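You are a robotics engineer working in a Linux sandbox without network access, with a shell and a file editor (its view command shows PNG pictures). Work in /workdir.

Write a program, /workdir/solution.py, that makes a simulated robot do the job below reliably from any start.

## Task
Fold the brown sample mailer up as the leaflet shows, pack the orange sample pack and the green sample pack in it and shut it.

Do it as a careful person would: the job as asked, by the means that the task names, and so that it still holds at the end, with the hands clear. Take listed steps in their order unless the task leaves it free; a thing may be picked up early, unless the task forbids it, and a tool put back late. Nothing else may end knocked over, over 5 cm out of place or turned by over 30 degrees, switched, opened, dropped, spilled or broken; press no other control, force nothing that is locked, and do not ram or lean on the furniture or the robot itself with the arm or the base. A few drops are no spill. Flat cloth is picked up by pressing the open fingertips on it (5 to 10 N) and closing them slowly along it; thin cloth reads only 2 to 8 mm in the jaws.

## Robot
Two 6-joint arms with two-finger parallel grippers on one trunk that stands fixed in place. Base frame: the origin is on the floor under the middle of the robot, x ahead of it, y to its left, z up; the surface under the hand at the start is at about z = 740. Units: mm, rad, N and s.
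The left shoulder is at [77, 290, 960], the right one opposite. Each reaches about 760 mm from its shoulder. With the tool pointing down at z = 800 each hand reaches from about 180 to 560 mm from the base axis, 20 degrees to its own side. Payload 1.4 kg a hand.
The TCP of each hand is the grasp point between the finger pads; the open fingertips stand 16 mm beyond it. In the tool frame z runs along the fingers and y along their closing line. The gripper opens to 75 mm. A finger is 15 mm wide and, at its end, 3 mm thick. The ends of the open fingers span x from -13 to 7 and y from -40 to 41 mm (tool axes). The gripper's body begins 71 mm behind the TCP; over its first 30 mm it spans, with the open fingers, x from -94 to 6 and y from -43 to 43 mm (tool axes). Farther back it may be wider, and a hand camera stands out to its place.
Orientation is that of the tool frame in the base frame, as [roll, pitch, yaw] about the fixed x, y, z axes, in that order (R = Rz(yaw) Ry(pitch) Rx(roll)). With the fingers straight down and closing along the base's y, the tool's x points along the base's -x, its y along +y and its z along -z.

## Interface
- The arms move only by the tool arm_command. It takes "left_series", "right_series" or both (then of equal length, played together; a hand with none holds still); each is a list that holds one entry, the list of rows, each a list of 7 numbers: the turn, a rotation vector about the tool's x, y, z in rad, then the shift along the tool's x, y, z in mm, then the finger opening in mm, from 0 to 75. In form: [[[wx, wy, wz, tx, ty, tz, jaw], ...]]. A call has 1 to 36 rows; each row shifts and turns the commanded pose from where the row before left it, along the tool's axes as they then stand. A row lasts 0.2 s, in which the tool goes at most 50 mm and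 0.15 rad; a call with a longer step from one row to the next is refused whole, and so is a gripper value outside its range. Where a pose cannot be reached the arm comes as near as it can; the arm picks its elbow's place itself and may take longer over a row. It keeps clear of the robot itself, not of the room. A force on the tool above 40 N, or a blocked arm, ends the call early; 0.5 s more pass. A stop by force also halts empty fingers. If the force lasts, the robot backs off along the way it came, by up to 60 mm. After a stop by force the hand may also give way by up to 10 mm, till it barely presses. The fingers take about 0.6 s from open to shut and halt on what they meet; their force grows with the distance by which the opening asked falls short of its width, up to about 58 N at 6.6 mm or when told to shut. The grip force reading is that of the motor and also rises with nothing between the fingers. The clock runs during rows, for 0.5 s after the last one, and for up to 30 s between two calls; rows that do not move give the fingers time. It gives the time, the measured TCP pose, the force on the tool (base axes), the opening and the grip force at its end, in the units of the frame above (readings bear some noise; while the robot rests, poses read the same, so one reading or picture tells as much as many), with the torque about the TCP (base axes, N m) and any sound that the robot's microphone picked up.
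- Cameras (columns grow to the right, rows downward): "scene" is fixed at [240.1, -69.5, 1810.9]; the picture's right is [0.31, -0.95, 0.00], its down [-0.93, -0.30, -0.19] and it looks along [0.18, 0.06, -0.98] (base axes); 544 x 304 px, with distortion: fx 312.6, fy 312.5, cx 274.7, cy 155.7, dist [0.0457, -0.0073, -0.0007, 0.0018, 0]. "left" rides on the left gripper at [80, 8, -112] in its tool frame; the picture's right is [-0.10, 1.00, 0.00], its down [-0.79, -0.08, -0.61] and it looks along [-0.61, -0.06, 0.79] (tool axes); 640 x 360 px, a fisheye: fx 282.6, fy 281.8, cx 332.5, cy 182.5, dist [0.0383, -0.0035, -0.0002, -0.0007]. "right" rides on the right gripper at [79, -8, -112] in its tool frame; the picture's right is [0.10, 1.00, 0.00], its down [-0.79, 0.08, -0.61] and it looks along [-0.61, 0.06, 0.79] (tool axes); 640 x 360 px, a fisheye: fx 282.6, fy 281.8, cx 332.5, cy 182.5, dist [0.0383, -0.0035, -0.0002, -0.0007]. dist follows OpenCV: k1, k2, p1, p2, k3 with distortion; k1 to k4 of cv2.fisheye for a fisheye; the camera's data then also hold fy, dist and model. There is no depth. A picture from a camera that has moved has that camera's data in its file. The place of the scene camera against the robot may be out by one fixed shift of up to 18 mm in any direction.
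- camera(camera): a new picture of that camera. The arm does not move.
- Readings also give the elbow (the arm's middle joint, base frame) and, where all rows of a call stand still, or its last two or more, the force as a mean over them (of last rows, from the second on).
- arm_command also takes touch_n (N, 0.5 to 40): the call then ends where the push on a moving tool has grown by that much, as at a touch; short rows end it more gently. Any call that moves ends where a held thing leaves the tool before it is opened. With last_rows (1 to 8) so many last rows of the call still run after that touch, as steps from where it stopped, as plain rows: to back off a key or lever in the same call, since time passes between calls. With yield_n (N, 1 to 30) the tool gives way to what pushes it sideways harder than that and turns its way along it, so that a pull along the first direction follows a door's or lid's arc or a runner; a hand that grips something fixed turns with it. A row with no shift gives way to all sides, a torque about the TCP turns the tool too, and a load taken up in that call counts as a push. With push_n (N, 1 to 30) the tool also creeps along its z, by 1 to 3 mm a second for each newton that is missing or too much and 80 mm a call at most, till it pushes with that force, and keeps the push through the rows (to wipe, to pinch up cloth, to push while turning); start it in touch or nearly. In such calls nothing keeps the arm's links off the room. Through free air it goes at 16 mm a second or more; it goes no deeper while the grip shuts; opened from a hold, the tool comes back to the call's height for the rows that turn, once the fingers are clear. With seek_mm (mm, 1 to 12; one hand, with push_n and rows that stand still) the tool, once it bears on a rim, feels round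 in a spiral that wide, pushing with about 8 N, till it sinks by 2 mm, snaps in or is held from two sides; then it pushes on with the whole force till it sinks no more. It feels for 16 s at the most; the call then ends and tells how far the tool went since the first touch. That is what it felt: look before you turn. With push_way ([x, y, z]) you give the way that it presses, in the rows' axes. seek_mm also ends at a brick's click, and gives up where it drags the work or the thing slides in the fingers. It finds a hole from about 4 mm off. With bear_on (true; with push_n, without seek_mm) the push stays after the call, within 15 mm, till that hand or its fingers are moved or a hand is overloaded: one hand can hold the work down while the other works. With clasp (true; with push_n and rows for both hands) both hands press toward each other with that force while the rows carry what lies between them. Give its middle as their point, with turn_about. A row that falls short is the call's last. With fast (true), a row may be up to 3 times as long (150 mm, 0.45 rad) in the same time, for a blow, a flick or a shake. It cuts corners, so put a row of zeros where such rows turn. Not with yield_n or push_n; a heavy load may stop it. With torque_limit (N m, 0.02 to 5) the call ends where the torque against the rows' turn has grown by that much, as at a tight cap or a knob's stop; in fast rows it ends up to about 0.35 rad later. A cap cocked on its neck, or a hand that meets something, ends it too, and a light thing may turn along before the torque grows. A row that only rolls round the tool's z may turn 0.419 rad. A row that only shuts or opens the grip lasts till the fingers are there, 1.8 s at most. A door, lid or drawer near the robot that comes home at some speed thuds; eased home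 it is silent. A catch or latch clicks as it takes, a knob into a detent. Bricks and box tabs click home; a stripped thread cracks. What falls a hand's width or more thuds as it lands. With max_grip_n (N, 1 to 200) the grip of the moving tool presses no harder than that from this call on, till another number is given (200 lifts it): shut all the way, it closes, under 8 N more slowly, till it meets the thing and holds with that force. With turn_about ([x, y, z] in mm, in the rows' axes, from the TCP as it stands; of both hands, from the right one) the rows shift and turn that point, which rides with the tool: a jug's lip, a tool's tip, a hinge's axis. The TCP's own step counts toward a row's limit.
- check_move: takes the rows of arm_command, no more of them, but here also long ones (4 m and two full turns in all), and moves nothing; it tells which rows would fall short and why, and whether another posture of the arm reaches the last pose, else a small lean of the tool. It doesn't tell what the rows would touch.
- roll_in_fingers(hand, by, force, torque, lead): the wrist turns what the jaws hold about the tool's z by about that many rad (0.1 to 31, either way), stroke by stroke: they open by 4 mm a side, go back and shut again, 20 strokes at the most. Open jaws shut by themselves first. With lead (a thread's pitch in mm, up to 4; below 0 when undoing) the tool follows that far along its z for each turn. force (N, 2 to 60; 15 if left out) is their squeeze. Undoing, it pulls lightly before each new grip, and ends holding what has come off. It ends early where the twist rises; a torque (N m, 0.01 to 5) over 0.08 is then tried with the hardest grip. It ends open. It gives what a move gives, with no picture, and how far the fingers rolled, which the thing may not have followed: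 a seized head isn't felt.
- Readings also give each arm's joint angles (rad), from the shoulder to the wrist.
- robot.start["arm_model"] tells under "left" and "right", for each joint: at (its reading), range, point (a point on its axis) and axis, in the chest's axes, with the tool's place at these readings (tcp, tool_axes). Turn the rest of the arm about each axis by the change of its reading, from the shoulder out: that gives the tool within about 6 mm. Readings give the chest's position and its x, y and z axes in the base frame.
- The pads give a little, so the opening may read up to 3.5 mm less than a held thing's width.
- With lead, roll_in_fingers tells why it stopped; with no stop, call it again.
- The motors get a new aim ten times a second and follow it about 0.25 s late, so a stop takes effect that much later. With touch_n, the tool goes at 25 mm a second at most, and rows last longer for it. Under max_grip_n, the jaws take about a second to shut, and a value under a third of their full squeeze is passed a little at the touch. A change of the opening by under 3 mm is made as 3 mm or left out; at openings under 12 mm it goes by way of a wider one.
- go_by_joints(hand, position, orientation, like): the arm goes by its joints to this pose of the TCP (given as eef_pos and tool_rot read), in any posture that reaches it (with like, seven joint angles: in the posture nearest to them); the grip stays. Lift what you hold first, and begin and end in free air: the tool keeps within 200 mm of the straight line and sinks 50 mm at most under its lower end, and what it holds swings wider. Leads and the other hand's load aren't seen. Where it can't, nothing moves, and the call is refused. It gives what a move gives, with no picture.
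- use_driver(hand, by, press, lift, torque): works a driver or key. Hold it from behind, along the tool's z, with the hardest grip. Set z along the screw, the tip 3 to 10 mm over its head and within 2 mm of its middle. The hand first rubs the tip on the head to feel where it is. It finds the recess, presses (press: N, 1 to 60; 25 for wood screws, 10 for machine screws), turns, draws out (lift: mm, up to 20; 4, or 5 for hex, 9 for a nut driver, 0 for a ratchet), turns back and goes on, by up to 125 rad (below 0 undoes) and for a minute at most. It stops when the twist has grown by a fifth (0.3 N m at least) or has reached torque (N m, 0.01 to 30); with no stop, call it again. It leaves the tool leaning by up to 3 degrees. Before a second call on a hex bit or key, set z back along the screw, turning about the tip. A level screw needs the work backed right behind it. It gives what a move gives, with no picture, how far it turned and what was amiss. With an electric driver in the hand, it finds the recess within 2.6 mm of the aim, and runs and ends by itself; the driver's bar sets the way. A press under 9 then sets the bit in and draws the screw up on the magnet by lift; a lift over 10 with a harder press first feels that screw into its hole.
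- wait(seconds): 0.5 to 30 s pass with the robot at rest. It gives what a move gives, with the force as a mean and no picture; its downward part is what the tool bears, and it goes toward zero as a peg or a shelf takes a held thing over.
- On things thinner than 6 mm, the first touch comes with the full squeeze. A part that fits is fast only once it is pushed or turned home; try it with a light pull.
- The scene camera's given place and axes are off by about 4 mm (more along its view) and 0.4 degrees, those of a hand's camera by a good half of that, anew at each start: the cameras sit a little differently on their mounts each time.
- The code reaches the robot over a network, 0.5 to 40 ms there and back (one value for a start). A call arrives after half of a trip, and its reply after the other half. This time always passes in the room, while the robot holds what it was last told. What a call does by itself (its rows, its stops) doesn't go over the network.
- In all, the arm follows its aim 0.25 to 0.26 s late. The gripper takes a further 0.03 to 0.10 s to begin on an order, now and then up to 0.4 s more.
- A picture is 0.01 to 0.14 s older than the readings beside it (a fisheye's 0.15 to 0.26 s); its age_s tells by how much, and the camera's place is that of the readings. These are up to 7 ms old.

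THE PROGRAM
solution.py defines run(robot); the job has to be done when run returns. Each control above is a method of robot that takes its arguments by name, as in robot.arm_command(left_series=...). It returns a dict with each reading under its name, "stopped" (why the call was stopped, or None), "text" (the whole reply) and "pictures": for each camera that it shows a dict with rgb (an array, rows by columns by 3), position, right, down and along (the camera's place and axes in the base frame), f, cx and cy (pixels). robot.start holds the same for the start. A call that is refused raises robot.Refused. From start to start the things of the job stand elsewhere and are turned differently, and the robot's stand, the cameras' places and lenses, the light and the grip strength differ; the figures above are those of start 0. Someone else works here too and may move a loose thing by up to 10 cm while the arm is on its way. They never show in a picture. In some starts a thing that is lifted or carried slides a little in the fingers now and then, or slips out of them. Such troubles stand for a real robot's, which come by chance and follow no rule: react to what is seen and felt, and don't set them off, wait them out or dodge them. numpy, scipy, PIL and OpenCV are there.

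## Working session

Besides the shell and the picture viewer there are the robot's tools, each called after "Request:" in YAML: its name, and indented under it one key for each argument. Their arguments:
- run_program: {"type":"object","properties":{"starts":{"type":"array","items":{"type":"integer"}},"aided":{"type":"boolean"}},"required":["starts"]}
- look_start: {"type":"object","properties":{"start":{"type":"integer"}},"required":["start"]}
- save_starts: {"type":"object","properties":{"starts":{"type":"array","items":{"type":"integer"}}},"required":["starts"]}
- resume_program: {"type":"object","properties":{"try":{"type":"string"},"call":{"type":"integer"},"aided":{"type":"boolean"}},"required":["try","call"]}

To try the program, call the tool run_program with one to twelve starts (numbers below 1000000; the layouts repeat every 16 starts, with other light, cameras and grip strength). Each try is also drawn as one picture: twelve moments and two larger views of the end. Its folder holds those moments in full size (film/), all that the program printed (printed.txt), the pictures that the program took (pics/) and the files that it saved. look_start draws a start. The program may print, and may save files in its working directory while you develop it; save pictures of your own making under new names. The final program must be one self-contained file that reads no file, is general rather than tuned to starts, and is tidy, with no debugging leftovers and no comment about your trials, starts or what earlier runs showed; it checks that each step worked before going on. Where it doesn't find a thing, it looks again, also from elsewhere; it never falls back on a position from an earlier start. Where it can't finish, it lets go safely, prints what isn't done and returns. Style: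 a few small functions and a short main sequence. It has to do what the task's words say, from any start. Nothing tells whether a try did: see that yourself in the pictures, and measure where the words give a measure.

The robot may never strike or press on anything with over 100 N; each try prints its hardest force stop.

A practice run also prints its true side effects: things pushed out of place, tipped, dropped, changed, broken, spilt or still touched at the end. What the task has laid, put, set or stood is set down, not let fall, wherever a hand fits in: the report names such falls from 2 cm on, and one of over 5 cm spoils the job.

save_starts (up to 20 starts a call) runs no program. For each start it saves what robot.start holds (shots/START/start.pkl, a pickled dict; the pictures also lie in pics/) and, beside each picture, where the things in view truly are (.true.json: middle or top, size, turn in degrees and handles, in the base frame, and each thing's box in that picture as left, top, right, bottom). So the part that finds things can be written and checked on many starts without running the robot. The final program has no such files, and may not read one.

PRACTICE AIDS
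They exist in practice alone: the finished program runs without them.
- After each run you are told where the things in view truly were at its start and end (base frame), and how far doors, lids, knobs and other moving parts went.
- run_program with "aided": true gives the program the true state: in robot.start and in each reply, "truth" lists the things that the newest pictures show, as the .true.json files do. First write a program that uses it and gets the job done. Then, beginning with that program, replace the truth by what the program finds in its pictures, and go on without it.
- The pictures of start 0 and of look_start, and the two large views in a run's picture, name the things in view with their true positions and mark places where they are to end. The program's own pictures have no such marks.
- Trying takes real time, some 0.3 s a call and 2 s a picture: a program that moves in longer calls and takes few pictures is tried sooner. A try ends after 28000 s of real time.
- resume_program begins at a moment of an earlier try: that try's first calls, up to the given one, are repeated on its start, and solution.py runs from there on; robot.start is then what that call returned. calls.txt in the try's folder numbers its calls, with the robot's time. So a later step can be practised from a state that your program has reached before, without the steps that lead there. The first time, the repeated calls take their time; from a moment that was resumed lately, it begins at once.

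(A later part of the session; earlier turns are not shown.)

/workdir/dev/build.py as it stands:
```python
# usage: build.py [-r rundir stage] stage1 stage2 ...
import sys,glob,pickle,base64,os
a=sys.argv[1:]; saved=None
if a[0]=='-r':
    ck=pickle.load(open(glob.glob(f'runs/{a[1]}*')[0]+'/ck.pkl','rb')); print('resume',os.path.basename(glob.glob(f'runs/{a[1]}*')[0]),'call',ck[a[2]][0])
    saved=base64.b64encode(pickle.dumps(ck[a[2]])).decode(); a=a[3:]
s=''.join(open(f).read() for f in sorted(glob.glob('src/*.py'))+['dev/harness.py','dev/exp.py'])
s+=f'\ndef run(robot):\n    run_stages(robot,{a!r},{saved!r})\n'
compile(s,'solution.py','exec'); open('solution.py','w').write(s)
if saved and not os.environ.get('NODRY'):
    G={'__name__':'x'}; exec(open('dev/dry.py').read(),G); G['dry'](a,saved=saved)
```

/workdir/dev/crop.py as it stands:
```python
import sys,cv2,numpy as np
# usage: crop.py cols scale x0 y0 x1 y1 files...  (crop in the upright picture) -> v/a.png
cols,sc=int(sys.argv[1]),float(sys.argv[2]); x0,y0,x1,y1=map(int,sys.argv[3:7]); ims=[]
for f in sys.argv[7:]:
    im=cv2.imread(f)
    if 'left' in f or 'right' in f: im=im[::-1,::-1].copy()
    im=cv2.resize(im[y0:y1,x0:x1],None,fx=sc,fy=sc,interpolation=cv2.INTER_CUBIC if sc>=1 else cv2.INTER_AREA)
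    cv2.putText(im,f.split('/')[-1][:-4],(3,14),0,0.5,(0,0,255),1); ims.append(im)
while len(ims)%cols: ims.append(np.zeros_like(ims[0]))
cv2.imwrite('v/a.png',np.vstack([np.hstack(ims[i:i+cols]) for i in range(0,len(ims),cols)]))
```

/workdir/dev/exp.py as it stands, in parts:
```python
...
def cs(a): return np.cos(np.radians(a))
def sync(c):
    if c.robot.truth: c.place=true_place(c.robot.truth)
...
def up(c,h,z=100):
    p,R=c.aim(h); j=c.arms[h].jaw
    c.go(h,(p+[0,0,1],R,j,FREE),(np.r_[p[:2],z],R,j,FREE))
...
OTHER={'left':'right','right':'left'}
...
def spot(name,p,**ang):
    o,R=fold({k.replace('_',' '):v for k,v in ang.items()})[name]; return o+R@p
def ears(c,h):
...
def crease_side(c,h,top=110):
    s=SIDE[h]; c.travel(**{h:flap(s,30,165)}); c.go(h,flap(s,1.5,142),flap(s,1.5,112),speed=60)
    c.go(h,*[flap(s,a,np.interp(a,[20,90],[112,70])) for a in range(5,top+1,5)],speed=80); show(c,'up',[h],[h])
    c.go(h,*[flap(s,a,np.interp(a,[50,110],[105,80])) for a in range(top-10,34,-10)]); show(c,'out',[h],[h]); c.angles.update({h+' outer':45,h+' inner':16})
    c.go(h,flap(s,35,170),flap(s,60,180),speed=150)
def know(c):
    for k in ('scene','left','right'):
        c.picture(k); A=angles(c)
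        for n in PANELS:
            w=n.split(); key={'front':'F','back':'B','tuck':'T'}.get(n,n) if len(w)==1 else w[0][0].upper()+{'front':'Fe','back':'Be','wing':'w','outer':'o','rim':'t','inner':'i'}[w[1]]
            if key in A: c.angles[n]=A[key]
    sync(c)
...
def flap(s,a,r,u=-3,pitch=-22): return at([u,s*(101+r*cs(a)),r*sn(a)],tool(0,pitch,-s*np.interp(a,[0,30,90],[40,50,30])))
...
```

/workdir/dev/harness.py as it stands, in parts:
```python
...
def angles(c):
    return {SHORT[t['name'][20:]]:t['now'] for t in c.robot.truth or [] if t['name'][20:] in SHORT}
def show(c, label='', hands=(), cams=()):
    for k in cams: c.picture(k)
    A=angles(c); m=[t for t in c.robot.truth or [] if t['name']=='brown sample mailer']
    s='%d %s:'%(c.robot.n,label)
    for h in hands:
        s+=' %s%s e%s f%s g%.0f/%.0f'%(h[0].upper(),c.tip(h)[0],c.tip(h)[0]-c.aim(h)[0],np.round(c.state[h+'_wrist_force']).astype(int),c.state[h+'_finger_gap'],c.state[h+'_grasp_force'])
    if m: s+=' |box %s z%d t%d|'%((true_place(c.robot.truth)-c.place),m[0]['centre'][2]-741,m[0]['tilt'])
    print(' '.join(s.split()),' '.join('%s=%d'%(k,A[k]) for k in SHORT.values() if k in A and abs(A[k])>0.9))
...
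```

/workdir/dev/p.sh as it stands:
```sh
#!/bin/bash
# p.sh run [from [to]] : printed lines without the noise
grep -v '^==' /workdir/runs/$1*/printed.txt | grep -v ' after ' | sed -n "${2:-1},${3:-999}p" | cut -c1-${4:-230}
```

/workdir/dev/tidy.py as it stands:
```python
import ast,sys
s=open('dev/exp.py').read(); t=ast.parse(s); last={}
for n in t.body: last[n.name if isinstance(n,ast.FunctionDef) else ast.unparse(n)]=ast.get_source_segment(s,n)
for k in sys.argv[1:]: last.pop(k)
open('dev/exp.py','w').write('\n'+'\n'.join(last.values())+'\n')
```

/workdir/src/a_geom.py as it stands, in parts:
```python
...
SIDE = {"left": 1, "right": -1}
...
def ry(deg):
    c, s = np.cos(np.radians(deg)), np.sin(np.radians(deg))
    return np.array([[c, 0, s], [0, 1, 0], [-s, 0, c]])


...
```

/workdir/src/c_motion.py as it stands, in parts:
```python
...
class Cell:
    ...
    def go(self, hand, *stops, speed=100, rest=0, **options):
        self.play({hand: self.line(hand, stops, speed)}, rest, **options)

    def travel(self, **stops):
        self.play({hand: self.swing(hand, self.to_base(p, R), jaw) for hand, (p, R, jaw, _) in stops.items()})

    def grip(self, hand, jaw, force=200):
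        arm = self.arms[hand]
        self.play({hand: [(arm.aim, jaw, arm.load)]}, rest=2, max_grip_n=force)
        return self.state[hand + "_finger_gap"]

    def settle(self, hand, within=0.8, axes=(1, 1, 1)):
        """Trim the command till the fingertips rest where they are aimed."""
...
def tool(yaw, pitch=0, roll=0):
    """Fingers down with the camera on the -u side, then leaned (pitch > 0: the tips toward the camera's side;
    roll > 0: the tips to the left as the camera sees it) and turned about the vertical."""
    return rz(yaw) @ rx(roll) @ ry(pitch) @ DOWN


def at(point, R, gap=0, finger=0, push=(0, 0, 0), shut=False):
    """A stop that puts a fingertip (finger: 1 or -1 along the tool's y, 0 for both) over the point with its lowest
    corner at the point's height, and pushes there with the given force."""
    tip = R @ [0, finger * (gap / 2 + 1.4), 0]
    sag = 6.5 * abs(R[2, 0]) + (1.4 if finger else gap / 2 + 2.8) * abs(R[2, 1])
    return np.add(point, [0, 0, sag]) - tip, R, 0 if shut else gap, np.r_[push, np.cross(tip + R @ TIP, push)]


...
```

Request:
resume_program:
  try: "046_start15"
  call: 120
  aided: true

```text
start 15: the program ran to its end; ended at 344 s after 84 calls; force stops 0; side effects: sample mailer left side is still touched; sample mailer left inner is still touched; sample mailer right front ear is still touched; sample mailer right back ear is still touched; sample mailer right inner is still touched; picture: runs/052_start15/film.png
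truly, at the start (base frame, mm): brown sample mailer middle [391.0, 93.0, 741.0], turned -108.0 degrees; orange sample pack middle [458.0, 483.0, 749.0], turned 11.0 degrees; brown sample mailer inside top [394.0, 92.0, 743.0], turned -108.0 degrees; green sample pack middle [363.0, -279.0, 749.0], turned 155.0 degrees; brown sample mailer right inner wall middle [331.0, -96.0, 741.0], turned to 0.0 degrees (shut 90.0, open 0.0); brown sample mailer right wall top middle [341.0, -64.0, 741.0], turned to 0.0 degrees (shut 90.0, open 0.0); brown sample mailer right outer wall middle [352.0, -31.0, 741.0], turned to 0.0 degrees (shut 90.0, open 0.0); brown sample mailer left front ear middle [340.0, 238.0, 741.0], turned to -0.0 degrees (shut 90.0, open 0.0); brown sample mailer right front ear middle [266.0, 4.0, 741.0], turned to -0.0 degrees (shut 90.0, open 0.0); brown sample mailer right back ear middle [441.0, -51.0, 741.0], turned to 0.0 degrees (shut 90.0, open 0.0); brown sample mailer left outer wall middle [430.0, 217.0, 741.0], turned to 0.0 degrees (shut 90.0, open 0.0); brown sample mailer front wall middle [302.0, 121.0, 741.0], turned to 0.0 degrees (shut 90.0, open 0.0); brown sample mailer left wall top middle [440.0, 251.0, 741.0], turned to 0.0 degrees (shut 90.0, open 0.0); brown sample mailer left inner wall middle [451.0, 283.0, 741.0], turned to 0.0 degrees (shut 90.0, open 0.0); brown sample mailer right lid wing middle [534.0, -68.0, 741.0], turned to 0.0 degrees (shut 90.0, open 0.0); brown sample mailer left back ear middle [515.0, 183.0, 741.0], turned to 0.0 degrees (shut 90.0, open 0.0)
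truly, at the end (base frame, mm): brown sample mailer middle [390.0, 36.0, 741.0], turned -84.0 degrees; orange sample pack middle [458.0, 483.0, 749.0], turned 11.0 degrees; brown sample mailer inside top [394.0, 37.0, 743.0], turned -84.0 degrees; green sample pack middle [363.0, -279.0, 749.0], turned 155.0 degrees; brown sample mailer left back ear middle [417.0, 135.0, 775.0], turned to 89.9 degrees (shut 90.0, open 0.0); brown sample mailer left inner wall middle [379.0, 128.0, 777.0], turned to 120.7 degrees (shut 90.0, open 0.0); brown sample mailer left outer wall middle [379.0, 134.0, 773.0], turned to 90.4 degrees (shut 90.0, open 0.0); brown sample mailer left wall top middle [379.0, 131.0, 806.0], turned to 58.8 degrees (shut 90.0, open 0.0); brown sample mailer right front ear middle [362.0, -64.0, 775.0], turned to 86.4 degrees (shut 90.0, open 0.0); brown sample mailer left front ear middle [341.0, 126.0, 775.0], turned to 89.9 degrees (shut 90.0, open 0.0); brown sample mailer right back ear middle [439.0, -56.0, 775.0], turned to 84.9 degrees (shut 90.0, open 0.0); brown sample mailer right outer wall middle [404.0, -91.0, 752.0], turned to 18.8 degrees (shut 90.0, open 0.0); brown sample mailer right wall top middle [408.0, -124.0, 763.0], turned to -0.8 degrees (shut 90.0, open 0.0); brown sample mailer right lid wing middle [474.0, -65.0, 865.0], turned to 0.2 degrees (shut 90.0, open 0.0); brown sample mailer left lid wing middle [443.0, 153.0, 865.0], turned to 15.5 degrees (shut 90.0, open 0.0); brown sample mailer back wall middle [455.0, 44.0, 773.0], turned to 82.2 degrees (shut 90.0, open 0.0)
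truly, parts that move: brown sample mailer right inner wall turns from 90 (shut) to 0 (open) degrees: 0 at the start, 0 to 17.6 on the way, 12.3 at the end; brown sample mailer right wall top turns from 90 (shut) to 0 (open) degrees: 0 at the start, -0.9 to 3.8 on the way, -0.8 at the end; brown sample mailer right outer wall turns from 90 (shut) to 0 (open) degrees: 0 at the start, 0 to 90.3 on the way, 18.8 at the end; brown sample mailer left front ear turns from 90 (shut) to 0 (open) degrees: -0 at the start, -0.7 to 143.4 on the way, 89.9 at the end; brown sample mailer right front ear turns from 90 (shut) to 0 (open) degrees: -0 at the start, -0.7 to 136.5 on the way, 86.4 at the end; brown sample mailer right back ear turns from 90 (shut) to 0 (open) degrees: 0 at the start, -0.9 to 137.8 on the way, 84.9 at the end; brown sample mailer left outer wall turns from 90 (shut) to 0 (open) degrees: 0 at the start, 0 to 103.6 on the way, 90.4 at the end; brown sample mailer front wall turns from 90 (shut) to 0 (open) degrees: 0 at the start, 0 to 83.9 on the way, 82 at the end
9 -1.9 0.6] z0 t0| Ro=23 Ri=13 F=62 B=58 RFe=67 LBe=67 RBe=68 lid=5 Lw=15
175 land: R[-35. -79.6 65.2] e[-1. -2.8 -3.9] f[1 0 3] g70/0 |box [-1.7 -2.6 1.4] z0 t0| Ro=20 Ri=12 F=62 B=58 RFe=67 LBe=67 RBe=68 lid=5 Lw=15
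177 drag: R[ -4. -78.6 62.8] e[-2.9 -1.8 -1.3] f[-4 0 7] g67/0 |box [-11.3 5.1 10.1] z5 t3| Ro=18 Ri=12 F=83 B=83 RFe=69 LBe=75 RBe=68 lid=7 Lw=15
179 press: R[ -4.7 -78.7 59.7] e[-3.7 -1.8 -4.3] f[ 1 -1 14] g67/0 |box [-11.3 5.1 10.1] z6 t3| Ro=17 Ri=12 F=83 B=83 RFe=69 LBe=74 RBe=68 lid=7 Lw=15
181 in: R[ -9. -67.4 60.6] e[-8. -4.5 -3.3] f[-3 -7 20] g68/0 |box [-10.2 6.4 9.8] z3 t2| Ro=18 Ri=12 F=79 B=83 RFe=86 LBe=74 RBe=81 lid=8 Lw=15
183 held: R[ -8.7 -65.4 60.9] e[-7.7 -2.5 -3. ] f[-3 -4 18] g68/0 |box [-10.2 6.4 9.8] z0 t0| Li=17 Ro=18 Ri=12 F=79 B=82 RFe=88 LBe=74 RBe=83 lid=5 Lw=15
184 after rails(c,'right'): |box [-10.2 6.4 9.8] z0 t0| Li=17 Ro=18 Ri=12 F=79 B=82 RFe=88 LBe=74 RBe=83 lid=5 Lw=15
== poke(c,'left') call 184 t 317.4
187 poke: L[ -5.5 104.1 44.4] e[-2.5 4.1 -2.1] f[-3 3 1] g45/0 |box [-0.1 0.2 0.1] z0 t0| Lo=35 Lt=1 Li=17 Ro=18 Ri=12 F=79 LFe=91 RFe=88 LBe=83 RBe=83 Lw=15
189 poked: L[-16.9 149.6 154.9] e[ 3.1 -0.4 1.1] f[ 0 -1 -2] g0/43 |box [0. 0. 0.] z0 t0| Lt=1 Li=17 Ro=18 Ri=12 F=79 B=82 LFe=72 RFe=88 RBe=83 lid=5 Lw=15
190 after poke(c,'left'): |box [0. 0. 0.] z0 t0| Lt=1 Li=17 Ro=18 Ri=12 F=79 B=82 LFe=72 RFe=88 RBe=83 lid=5 Lw=15
== roll(c,'left') call 190 t 326.9
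193 up: L[ 14.3 103.7 106. ] e[-2.7 2.7 -4.5] f[-1 2 2] g0/43 |box [-0.1 0.2 0.1] z1 t0| Lo=82 Lt=2 Li=19 Ro=18 Ri=12 F=79 LFe=87 RFe=88 LBe=88 RBe=83 Lw=15
195 180: L[24.9 78.1 60.7] e[ 2.9 -2.4 2.3] f[-2 1 3] g70/1 |box [-0.1 0.1 0.1] z0 t0| Lo=90 Lt=16 Li=71 Ro=18 F=79 B=82 LFe=90 RFe=88 LBe=90 RBe=83 Lw=15
197 270: L[30.1 90. 38.6] e[ 8.1 -6.4 7.9] f[-4 1 9] g17/27 |box [-0.1 0.1 0.1] z0 t0| Lo=90 Lt=33 Li=126 Ro=18 F=80 B=82 LFe=89 RFe=89 LBe=89 RBe=84 Lw=15
199 pressed: L[39.2 89.9 19.5] e[13.2 -4.1 7.8] f[-2 0 14] g14/9 |box [ 5.7 1.1 -1.7] z0 t0| Lo=90 Lt=49 Li=122 Ro=18 F=81 B=82 LFe=89 RFe=87 LBe=89 RBe=85 Lw=15
201 pressed: L[37. 93. 16.6] e[11. -1. 5.9] f[ 1 -3 20] g13/4 |box [ 5.7 1.1 -1.7] z0 t0| Lo=90 Lt=51 Li=121 Ro=18 F=81 B=82 LFe=89 RFe=86 LBe=89 RBe=85 Lw=15
203 sq: L[37.3 94.6 15.9] e[11.3 0.6 5.1] f[-1 0 20] g9/25 |box [ 5.7 1.1 -1.7] z0 t0| Lo=90 Lt=58 Li=121 Ro=18 F=81 B=82 LFe=90 RFe=86 LBe=89 RBe=85 Lw=15
204 after roll(c,'left'): |box [ 5.7 1.1 -1.7] z0 t0| Lo=90 Lt=58 Li=120 Ro=18 F=82 B=82 LFe=89 RFe=86 LBe=89 RBe=84 Lw=15
```

```bash
cd /workdir && dev/p.sh 052 3 10 200; ls runs/052*/pics/*.png | xargs -n1 basename | tr '\n' ' '; python3 dev/crop.py 2 1 0 0 640 360 $(ls runs/052*/pics/*right.png | sed -n '6,9p;14,15p')
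```

```text
136 up: R[ 0.7 -97. 73.7] e[ 3.7 -2.1 0.4] f[-1 -3 3] g0/41 |box [2. 2.5 1.2] z0 t0| Ro=90 Rt=3 Ri=17 F=63 B=58 RFe=90 LBe=-1 RBe=90
138 out: R[ -3.4 -190.2 60.1] e[-0.4 -3.2 -3.9] f[0 1 2] g0/41 |box [2. 2.5 1.2] z0 t0| Li=13 Ro=41 Rt=1 Ri=15 F=63 B=58 RFe=68 LBe=-1 RBe=68
144 hold: R[-12.3 -45. 2.6] e[ -4.3 -10. -7.6] f[-1 0 25] g69/0 |box [2. 2.5 1.2] z0 t0| Li=13 Ro=41 Rt=1 Ri=15 F=63 B=58 RFe=68 LBe=-1 RBe=68
151 out: |box [ 0. -0.5 -0.1] z0 t0| Li=13 Ro=33 Rt=1 F=65 B=59 LFe=71 RFe=67 LBe=67 RBe=68 Lw=15
156 up: L[-2.1 80.6 68.9] e[ 0.9 3.5 -0.4] f[-4 5 7] g0/43 |box [ 2. -2.5 -1.2] z0 t0| Lo=103 Lt=6 Li=19 Ro=33 Rt=1 F=63 B=59 LFe=128 RFe=67 LBe=120 RBe=68 Lw=15
158 out: L[ -5.8 183.9 70.1] e[-2.8 2.5 -1.1] f[0 0 3] g0/43 |box [ 2. -2.5 -1.2] z0 t0| Lo=48 Lt=1 Li=17 Ro=33 Rt=1 Ri=15 F=62 B=58 LFe=71 RFe=67 LBe=67 RBe=68
173 over: R[-33.3 -77.4 77.4] e[ 0.7 -0.5 0.3] f[0 1 0] g70/0 |box [-0.9 -1.9 0.6] z0 t0| Ro=23 Ri=13 F=62 B=58 RFe=67 LBe=67 RBe=68 lid=5 Lw=15
175 land: R[-35. -79.6 65.2] e[-1. -2.8 -3.9] f[1 0 3] g70/0 |box [-1.7 -2.6 1.4] z0 t0| Ro=20 Ri=12 F=62 B=58 RFe=67 LBe=67 RBe=68 lid=5 Lw=15
165_right.png 171_right.png 173_right.png 188_left.png 194_left.png 196_left.png 199_scene.png 200_left.png 201_right.png 212_right.png 214_right.png 216_right.png 218_right.png 220_right.png 222_right.png 227_left.png 229_left.png 233_right.png 235_right.png 237_right.png 240_right.png 242_right.png 244_right.png 
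```

View /workdir/v/a.png

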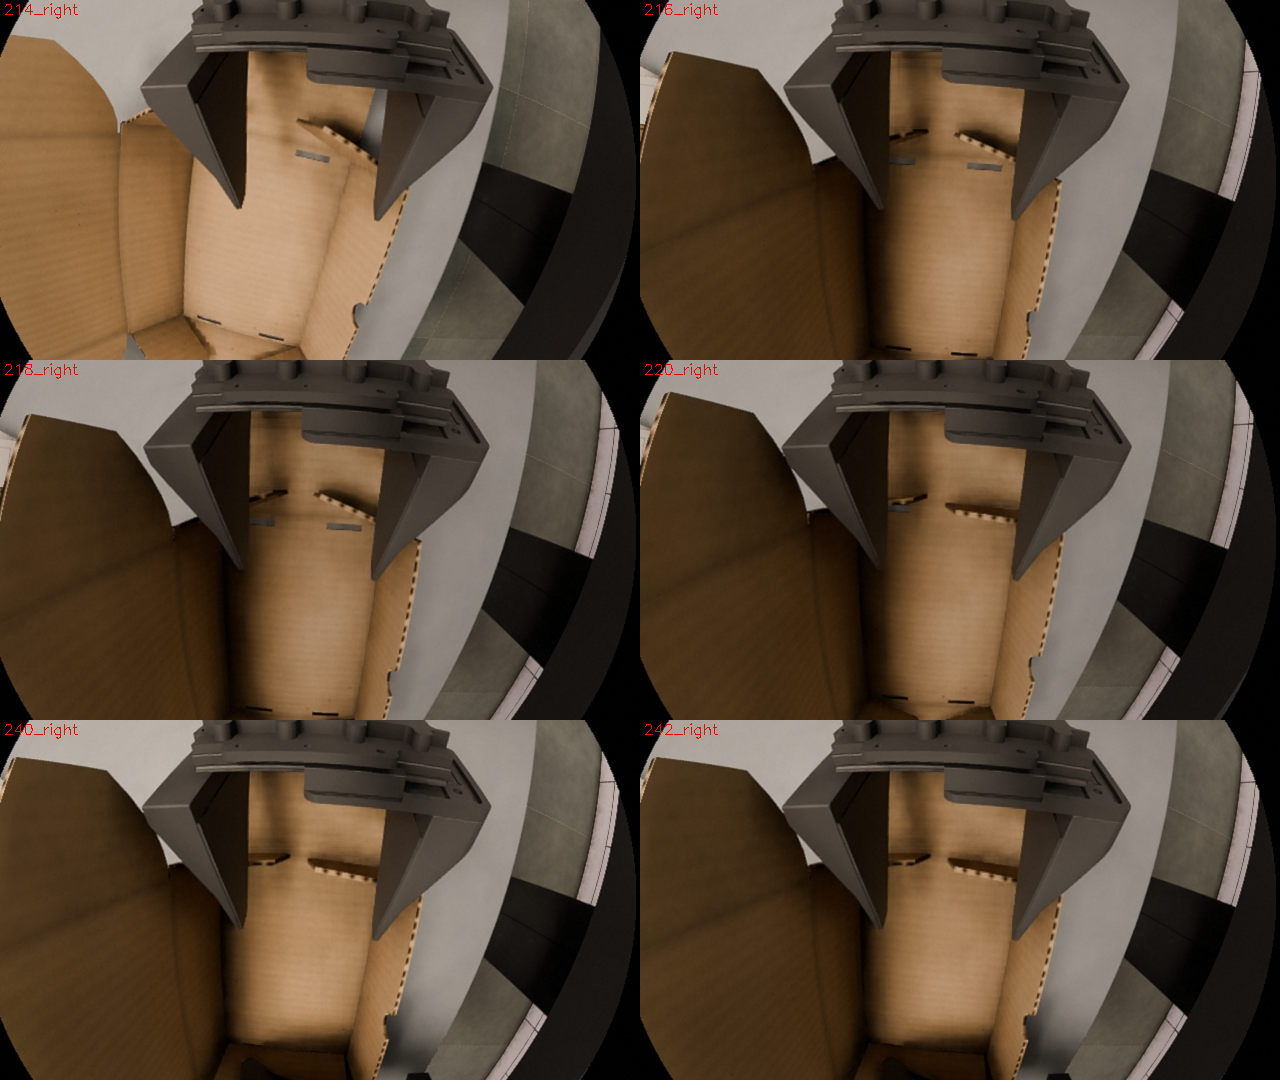

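```bash
cd /workdir && python3 dev/crop.py 2 1.6 120 0 520 280 runs/047*/pics/217_right.png runs/047*/pics/222_left.png
```

```text
(no output)
```

View /workdir/v/a.png

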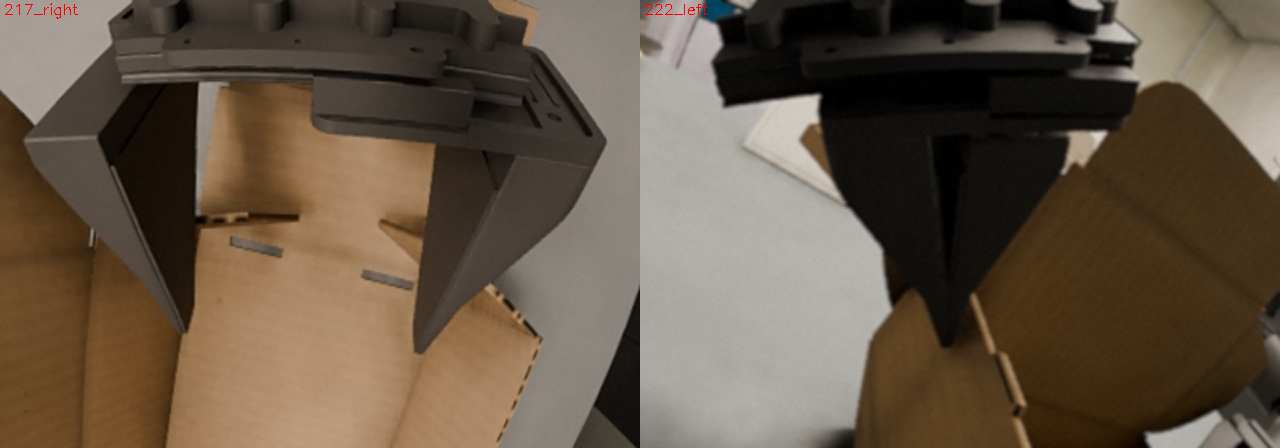

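```bash
cd /workdir && cat >> dev/exp.py <<'EOF'

def side_prep(c,h): ears(c,h); crease_side(c,h,110)
def rails(c,h):
    s=SIDE[h]; R=tool(80*s,50); o=OTHER[h]; know(c); B=c.angles['back']; c.angles[h+' outer']=10
    up(c,h,170); c.travel(**{h:at([-50,100*s,190],tool(0),75)}); c.travel(**{h:at([0,40*s,150],R,75)})
    def ear(B,f=0,dv=0,dz=0,lean=12):
        p=spot(h+' back ear',[116,s*133.8,1.5],**{'back':B,h+' back ear':70}); return at(p+[4,s*(dv-22),dz],ry(lean)@R,75,-s,(0,0,-f))
    c.go(h,ear(B,0,-45,50),ear(B,0,-15,25),ear(B,0,0,8)); c.settle(h,1.0); show(c,'over',[h],[h])
    c.go(h,ear(B,0,0,1),ear(B,4),speed=30); c.go(h,*[ear(a,5) for a in np.linspace(B,84,6)],speed=30); show(c,'drag',[h],[h])
    P=lambda u,v,z,j,f: at([u,v*s,z],R,j,0,(0,0,-f))
    c.go(h,P(-3,85,62,75,8),speed=30); show(c,'land',[h],[h]); c.go(h,P(4,72,64,75,10),speed=30); show(c,'in',[h],[h]); c.angles.update(front=75,back=75)
    up(c,o,140); c.travel(**{o:flap(-s,55,180)}); c.go(o,flap(-s,25,170),*sweep(-s)); show(c,'on',[h],[h,o])
    c.go(h,P(4,68,61,55,12),P(4,66,56,40,13),P(4,66,52,30,14),speed=8); show(c,'shut',[h],[h]); c.angles.update(front=90,back=90)
def sweep(s): return [flap(s,25,115)]+[flap(s,a,np.interp(a,[40,90],[115,108]),*np.array([-3,-22])+np.array([20,-25])*(a-40)/50) for a in (40,50,60,70,80,87)]
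def roll_path(s,pts,u=20):
    return [at([u,s*v,z],tool(0,-47,-r*s),(w-v)/cs(r),-s) for v,z,w,r in pts]
def roll(c,h):
    s=SIDE[h]; o=OTHER[h]; sync(c)
    c.go(h,*roll_path(s,[(81,111,101,28),(69,107,107,27),(60,99,112,25),(52,89,114,23),(47,78,113,22),(46,64,112,20)]),speed=50); show(c,180,[h],[o])
    c.go(h,*roll_path(s,[(48,49,110,16),(55,35,104,12),(66,23,102,8),(78,15,102,4),(86,12,101,0)]),speed=40); show(c,270,[h],[o])
    R=tool(0,-47); P=lambda z,f=0: at([22,94*s,z],R,13,0,(0,0,-f))
    c.go(h,P(9),P(7,8),speed=20); show(c,'pressed',[h],[o]); c.go(h,P(6,14),speed=20); show(c,'pressed',[h],[o]); c.grip(h,0,20); show(c,'sq',[h],[o])
EOF
python3 dev/tidy.py both; python3 dev/build.py -r 046 front1 "side_prep(c,'left')" "side_prep(c,'right')" "rails(c,'right')" "roll(c,'left')" | grep -E 'room|cam|body|arm|poke'
```

```text
(no output)
```

Request:
resume_program:
  try: "046_start15"
  call: 120
  aided: true

```text
start 15: the program ran to its end; ended at 327 s after 71 calls; force stops 1, the hardest at 40 N; side effects: sample mailer left back ear is still touched; sample mailer left roll is still touched; sample mailer left inner is still touched; sample mailer right back ear is still touched; sample mailer right inner is still touched; picture: runs/053_start15/film.png
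truly, at the start (base frame, mm): brown sample mailer middle [391.0, 93.0, 741.0], turned -108.0 degrees; orange sample pack middle [458.0, 483.0, 749.0], turned 11.0 degrees; brown sample mailer inside top [394.0, 92.0, 743.0], turned -108.0 degrees; green sample pack middle [363.0, -279.0, 749.0], turned 155.0 degrees; brown sample mailer right inner wall middle [331.0, -96.0, 741.0], turned to 0.0 degrees (shut 90.0, open 0.0); brown sample mailer right wall top middle [341.0, -64.0, 741.0], turned to 0.0 degrees (shut 90.0, open 0.0); brown sample mailer right outer wall middle [352.0, -31.0, 741.0], turned to 0.0 degrees (shut 90.0, open 0.0); brown sample mailer left front ear middle [340.0, 238.0, 741.0], turned to -0.0 degrees (shut 90.0, open 0.0); brown sample mailer right front ear middle [266.0, 4.0, 741.0], turned to -0.0 degrees (shut 90.0, open 0.0); brown sample mailer right back ear middle [441.0, -51.0, 741.0], turned to 0.0 degrees (shut 90.0, open 0.0); brown sample mailer left outer wall middle [430.0, 217.0, 741.0], turned to 0.0 degrees (shut 90.0, open 0.0); brown sample mailer front wall middle [302.0, 121.0, 741.0], turned to 0.0 degrees (shut 90.0, open 0.0); brown sample mailer left wall top middle [440.0, 251.0, 741.0], turned to 0.0 degrees (shut 90.0, open 0.0); brown sample mailer left inner wall middle [451.0, 283.0, 741.0], turned to 0.0 degrees (shut 90.0, open 0.0); brown sample mailer right lid wing middle [534.0, -68.0, 741.0], turned to 0.0 degrees (shut 90.0, open 0.0); brown sample mailer left back ear middle [515.0, 183.0, 741.0], turned to 0.0 degrees (shut 90.0, open 0.0)
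truly, at the end (base frame, mm): brown sample mailer middle [402.0, 19.0, 742.0], turned -93.0 degrees; orange sample pack middle [458.0, 483.0, 749.0], turned 11.0 degrees; brown sample mailer inside top [406.0, 19.0, 743.0], turned -93.0 degrees; green sample pack middle [363.0, -279.0, 749.0], turned 155.0 degrees; brown sample mailer left outer wall middle [407.0, 139.0, 765.0], turned to 46.9 degrees (shut 90.0, open 0.0); brown sample mailer left wall top middle [408.0, 163.0, 790.0], turned to 6.2 degrees (shut 90.0, open 0.0); brown sample mailer left inner wall middle [407.0, 136.0, 805.0], turned to 103.4 degrees (shut 90.0, open 0.0); brown sample mailer left back ear middle [439.0, 113.0, 771.0], turned to 88.2 degrees (shut 90.0, open 0.0); brown sample mailer right back ear middle [435.0, -63.0, 771.0], turned to 122.4 degrees (shut 90.0, open 0.0); brown sample mailer left front ear middle [357.0, 125.0, 780.0], turned to 71.9 degrees (shut 90.0, open 0.0); brown sample mailer right front ear middle [347.0, -83.0, 779.0], turned to 70.1 degrees (shut 90.0, open 0.0); brown sample mailer right outer wall middle [395.0, -110.0, 750.0], turned to 15.7 degrees (shut 90.0, open 0.0); brown sample mailer right lid wing middle [450.0, -94.0, 865.0], turned to -0.6 degrees (shut 90.0, open 0.0); brown sample mailer back wall middle [462.0, 16.0, 773.0], turned to 92.2 degrees (shut 90.0, open 0.0); brown sample mailer left lid wing middle [460.0, 127.0, 865.0], turned to 1.6 degrees (shut 90.0, open 0.0); brown sample mailer right wall top middle [394.0, -143.0, 759.0], turned to -1.4 degrees (shut 90.0, open 0.0)
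truly, parts that move: brown sample mailer right inner wall turns from 90 (shut) to 0 (open) degrees: 0 at the start, 0 to 17.6 on the way, 11.3 at the end; brown sample mailer right wall top turns from 90 (shut) to 0 (open) degrees: 0 at the start, -1.4 to 6.9 on the way, -1.4 at the end; brown sample mailer right outer wall turns from 90 (shut) to 0 (open) degrees: 0 at the start, 0 to 103.9 on the way, 15.7 at the end; brown sample mailer left front ear turns from 90 (shut) to 0 (open) degrees: -0 at the start, -0.7 to 143 on the way, 71.9 at the end; brown sample mailer right front ear turns from 90 (shut) to 0 (open) degrees: -0 at the start, -0.7 to 140.4 on the way, 70.1 at the end; brown sample mailer right back ear turns from 90 (shut) to 0 (open) degrees: 0 at the start, -0.9 to 139.3 on the way, 122.4 at the end; brown sample mailer left outer wall turns from 90 (shut) to 0 (open) degrees: 0 at the start, 0 to 104.3 on the way, 46.9 at the end; brown sample mailer front wall turns from 90 (shut) to 0 (open) degrees: 0 at the start, 0 to 70.4 on the way, 67.7 at the end
0] g75/0 |box [0. 0. 0.] z0 t0| Lo=37 Lt=1 Ro=23 Rt=-1 Ri=11 F=61 B=52 LFe=68 RFe=70 LBe=68 RBe=69
172 drag: R[ 1.4 -94.3 73.9] e[ 4.1 -1.4 1.1] f[ 4 -3 6] g75/0 |box [0. 0. 0.] z0 t0| Lo=37 Lt=1 Ro=16 Rt=-1 Ri=11 F=61 B=76 LFe=68 RFe=70 LBe=69 RBe=66
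174 land: R[ -7.4 -89.2 64.4] e[-4.4 -4.2 -2.6] f[ 2 -5 9] g75/0 |box [0. 0. 0.] z0 t0| Lo=37 Lt=1 Ro=15 Rt=-1 Ri=11 F=63 B=82 LFe=68 RFe=72 LBe=76 RBe=75
176 in: R[ 2.2 -73.5 64.8] e[-1.8 -1.5 -4.2] f[-5 -1 10] g75/0 |box [0. 0. 0.] z0 t0| Lo=37 Lt=1 Ro=18 Rt=-1 Ri=11 F=67 B=73 LFe=68 RFe=83 LBe=68 RBe=105
181 on: R[ 5.2 -72.6 64.9] e[ 1.2 -0.6 -4.1] f[-3 -2 10] g75/0 |box [ 0.5 0. -0. ] z1 t0| Lo=81 Lt=2 Li=19 Ro=18 Rt=-1 Ri=11 LFe=85 RFe=70 LBe=86 RBe=108 Lw=15
183 shut: R[ 2.1 -67.4 53.3] e[-1.9 -1.4 -3.7] f[-3 -2 16] g30/0 |box [ 0. -0.3 0. ] z0 t0| Lo=79 Lt=2 Li=20 Ro=16 Rt=-1 B=92 LFe=84 RFe=70 LBe=89 RBe=112 Lw=-3
184 after rails(c,'right'): |box [ 0. -0.3 0. ] z0 t0| Lo=79 Lt=2 Li=20 Ro=16 Rt=-1 B=92 LFe=84 RFe=70 LBe=89 RBe=112 Lw=-3
== roll(c,'left') call 184 t 319.5
186 180: L[26.2 82.6 59.7] e[6.2 2.2 3.2] f[-6 4 10] g71/2 |box [ 3. -0.2 -1.2] z0 t0| Lo=70 Lt=8 Li=40 Ro=15 Rt=-1 B=92 LFe=80 RFe=70 LBe=89 RBe=114 Lw=-2
188 270: L[ 30.4 103.5 25.1] e[10.4 8.6 8.4] f[-3 7 9] g53/54 |box [ 6.7 -8.7 -0.9] z0 t0| Lo=50 Lt=8 Li=95 Ro=15 Rt=-1 B=92 LFe=71 RFe=70 LBe=88 RBe=121
190 pressed: L[ 28.1 108. 15.6] e[ 6.1 14. 3.9] f[-6 6 31] g53/54 |box [ 7. -9.8 -0.7] z0 t0| Lo=46 Lt=6 Li=102 Ro=15 Rt=-1 B=92 LFe=71 RFe=70 LBe=88 RBe=122 Lw=1
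  [call 191 stopped: stopped in row 1 (left hand): the force on the tool passed its]
", line 565, in run_stages
    eval(name if '(' in name else name+'(c)')
    ~~~~^^^^^^^^^^^^^^^^^^^^^^^^^^^^^^^^^^^^^
  File "<string>", line 1, in <module>
  File "solution.py", line 666, in roll
    c.go(h,P(9),P(7,8),speed=20); show(c,'pressed',[h],[o]); c.go(h,P(6,14),speed=20); show(c,'pressed',[h],[o]); c.grip(h,0,20); show(c,'sq',[h],[o])
                                                             ~~~~^^^^^^^^^^^^^^^^^^^^
  File "solution.py", line 420, in go
    self.play({hand: self.line(hand, stops, speed)}, rest, **options)
    ~~~~~~~~~^^^^^^^^^^^^^^^^^^^^^^^^^^^^^^^^^^^^^^^^^^^^^^^^^^^^^^^^
  File "solution.py", line 415, in play
    raise Failed("a move was stopped: " + stop)
<run_path>.Failed: a move was stopped: stopped in row 1 (left hand): the force on the tool passed its limit at 40 N (the readings are from after the stop); the commanded pose is now the measured one
```

```bash
cd /workdir && grep -n "^def " dev/exp_old.py | cut -c1-60 | tr '\n' ' ' | cut -c1-1500; grep -h -o -E '(F|B)=1(39|4[0-9]|5[0-9])' runs/*/printed.txt | sort | uniq -c; grep -E '(F|B)=1(39|4[0-9]|5[0-9])' runs/*/printed.txt | cut -c1-170 | head -12
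```

```text
2:def begin(c): 9:def press_test(c): 19:def at(p,R,off,j): return (np.array(p,float)-R@np.array(o 20:def hold(c,h,u,v,R=None,j=0,z=-2): 24:def scoop_test(c): 37:def touch(c,h,z0=None,step=1.0,f=6,n=14): 43:def fold_test(c): 54:def fold_test(c): 67:def crease_test(c): 88:def probe(c,h,poses): 93:def probe_test(c): 97:def rand_R(rng,side,p,maxtilt=75): 102:def via(c,h,pose,n=6): 105:def goto_read(c,h,pose,jaw): 107:def probe(c,h,poses,jaw=0): 112:def collide_map(c,nl=24,nr=30,nb=200,seed=1): 140:def look_arm(c): 145:def crease_test(c): 167:def sync(c): 169:def lift_test(c): 183:def drag_test(c): 187:def sn(a): return np.sin(np.radians(a)) 188:def cs(a): return np.cos(np.radians(a)) 189:def crease_test(c): 213:def pinch_test(c): 225:def crease_test(c): 250:def ear_test(c): 260:def flap_test(c): 269:def spat_test(c): 280:def spat_test(c): 292:def begin(c): 297:def sn(a): return np.sin(np.radians(a)) 298:def cs(a): return np.cos(np.radians(a)) 299:def sync(c): 301:def at(p,R,off,j): return (np.array(p,float)-R@np.array( 302:def hold(c,h,u,v,R=None,j=0,z=-2): 306:def drag(c,goal=(390,0,0),z=0): 315:def spat_test(c): 326:def tab_lift(c): 333:def under_front(c): 337:def tab_lift(c): 344:def under_front(c): 348:def pinch2(c,grip=10,z=-6): 360:def set_test(c): 372:def stiff_test(c): 
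      1 F=140
      1 F=143
runs/030_start15/printed.txt:72 150: R[-18.8 -23.6 33.5] e[4.2 1.4 1.9] f[-5 -2 15] g0/43 |box [ 0.2 0. -0. ] z0 t0| F=143 LFe=-15 RFe=-15
runs/046_start15/printed.txt:115 over: R[-21.9 -25.4 36. ] e[ 2.6 -0.4 1.1] f[-7 -5 10] g0/40 |box [0.5 0. 0. ] z0 t0| Li=13 Rt=1 F=140 B=67 LFe=-9 RFe=-9 LBe=-1 Lw=15
```

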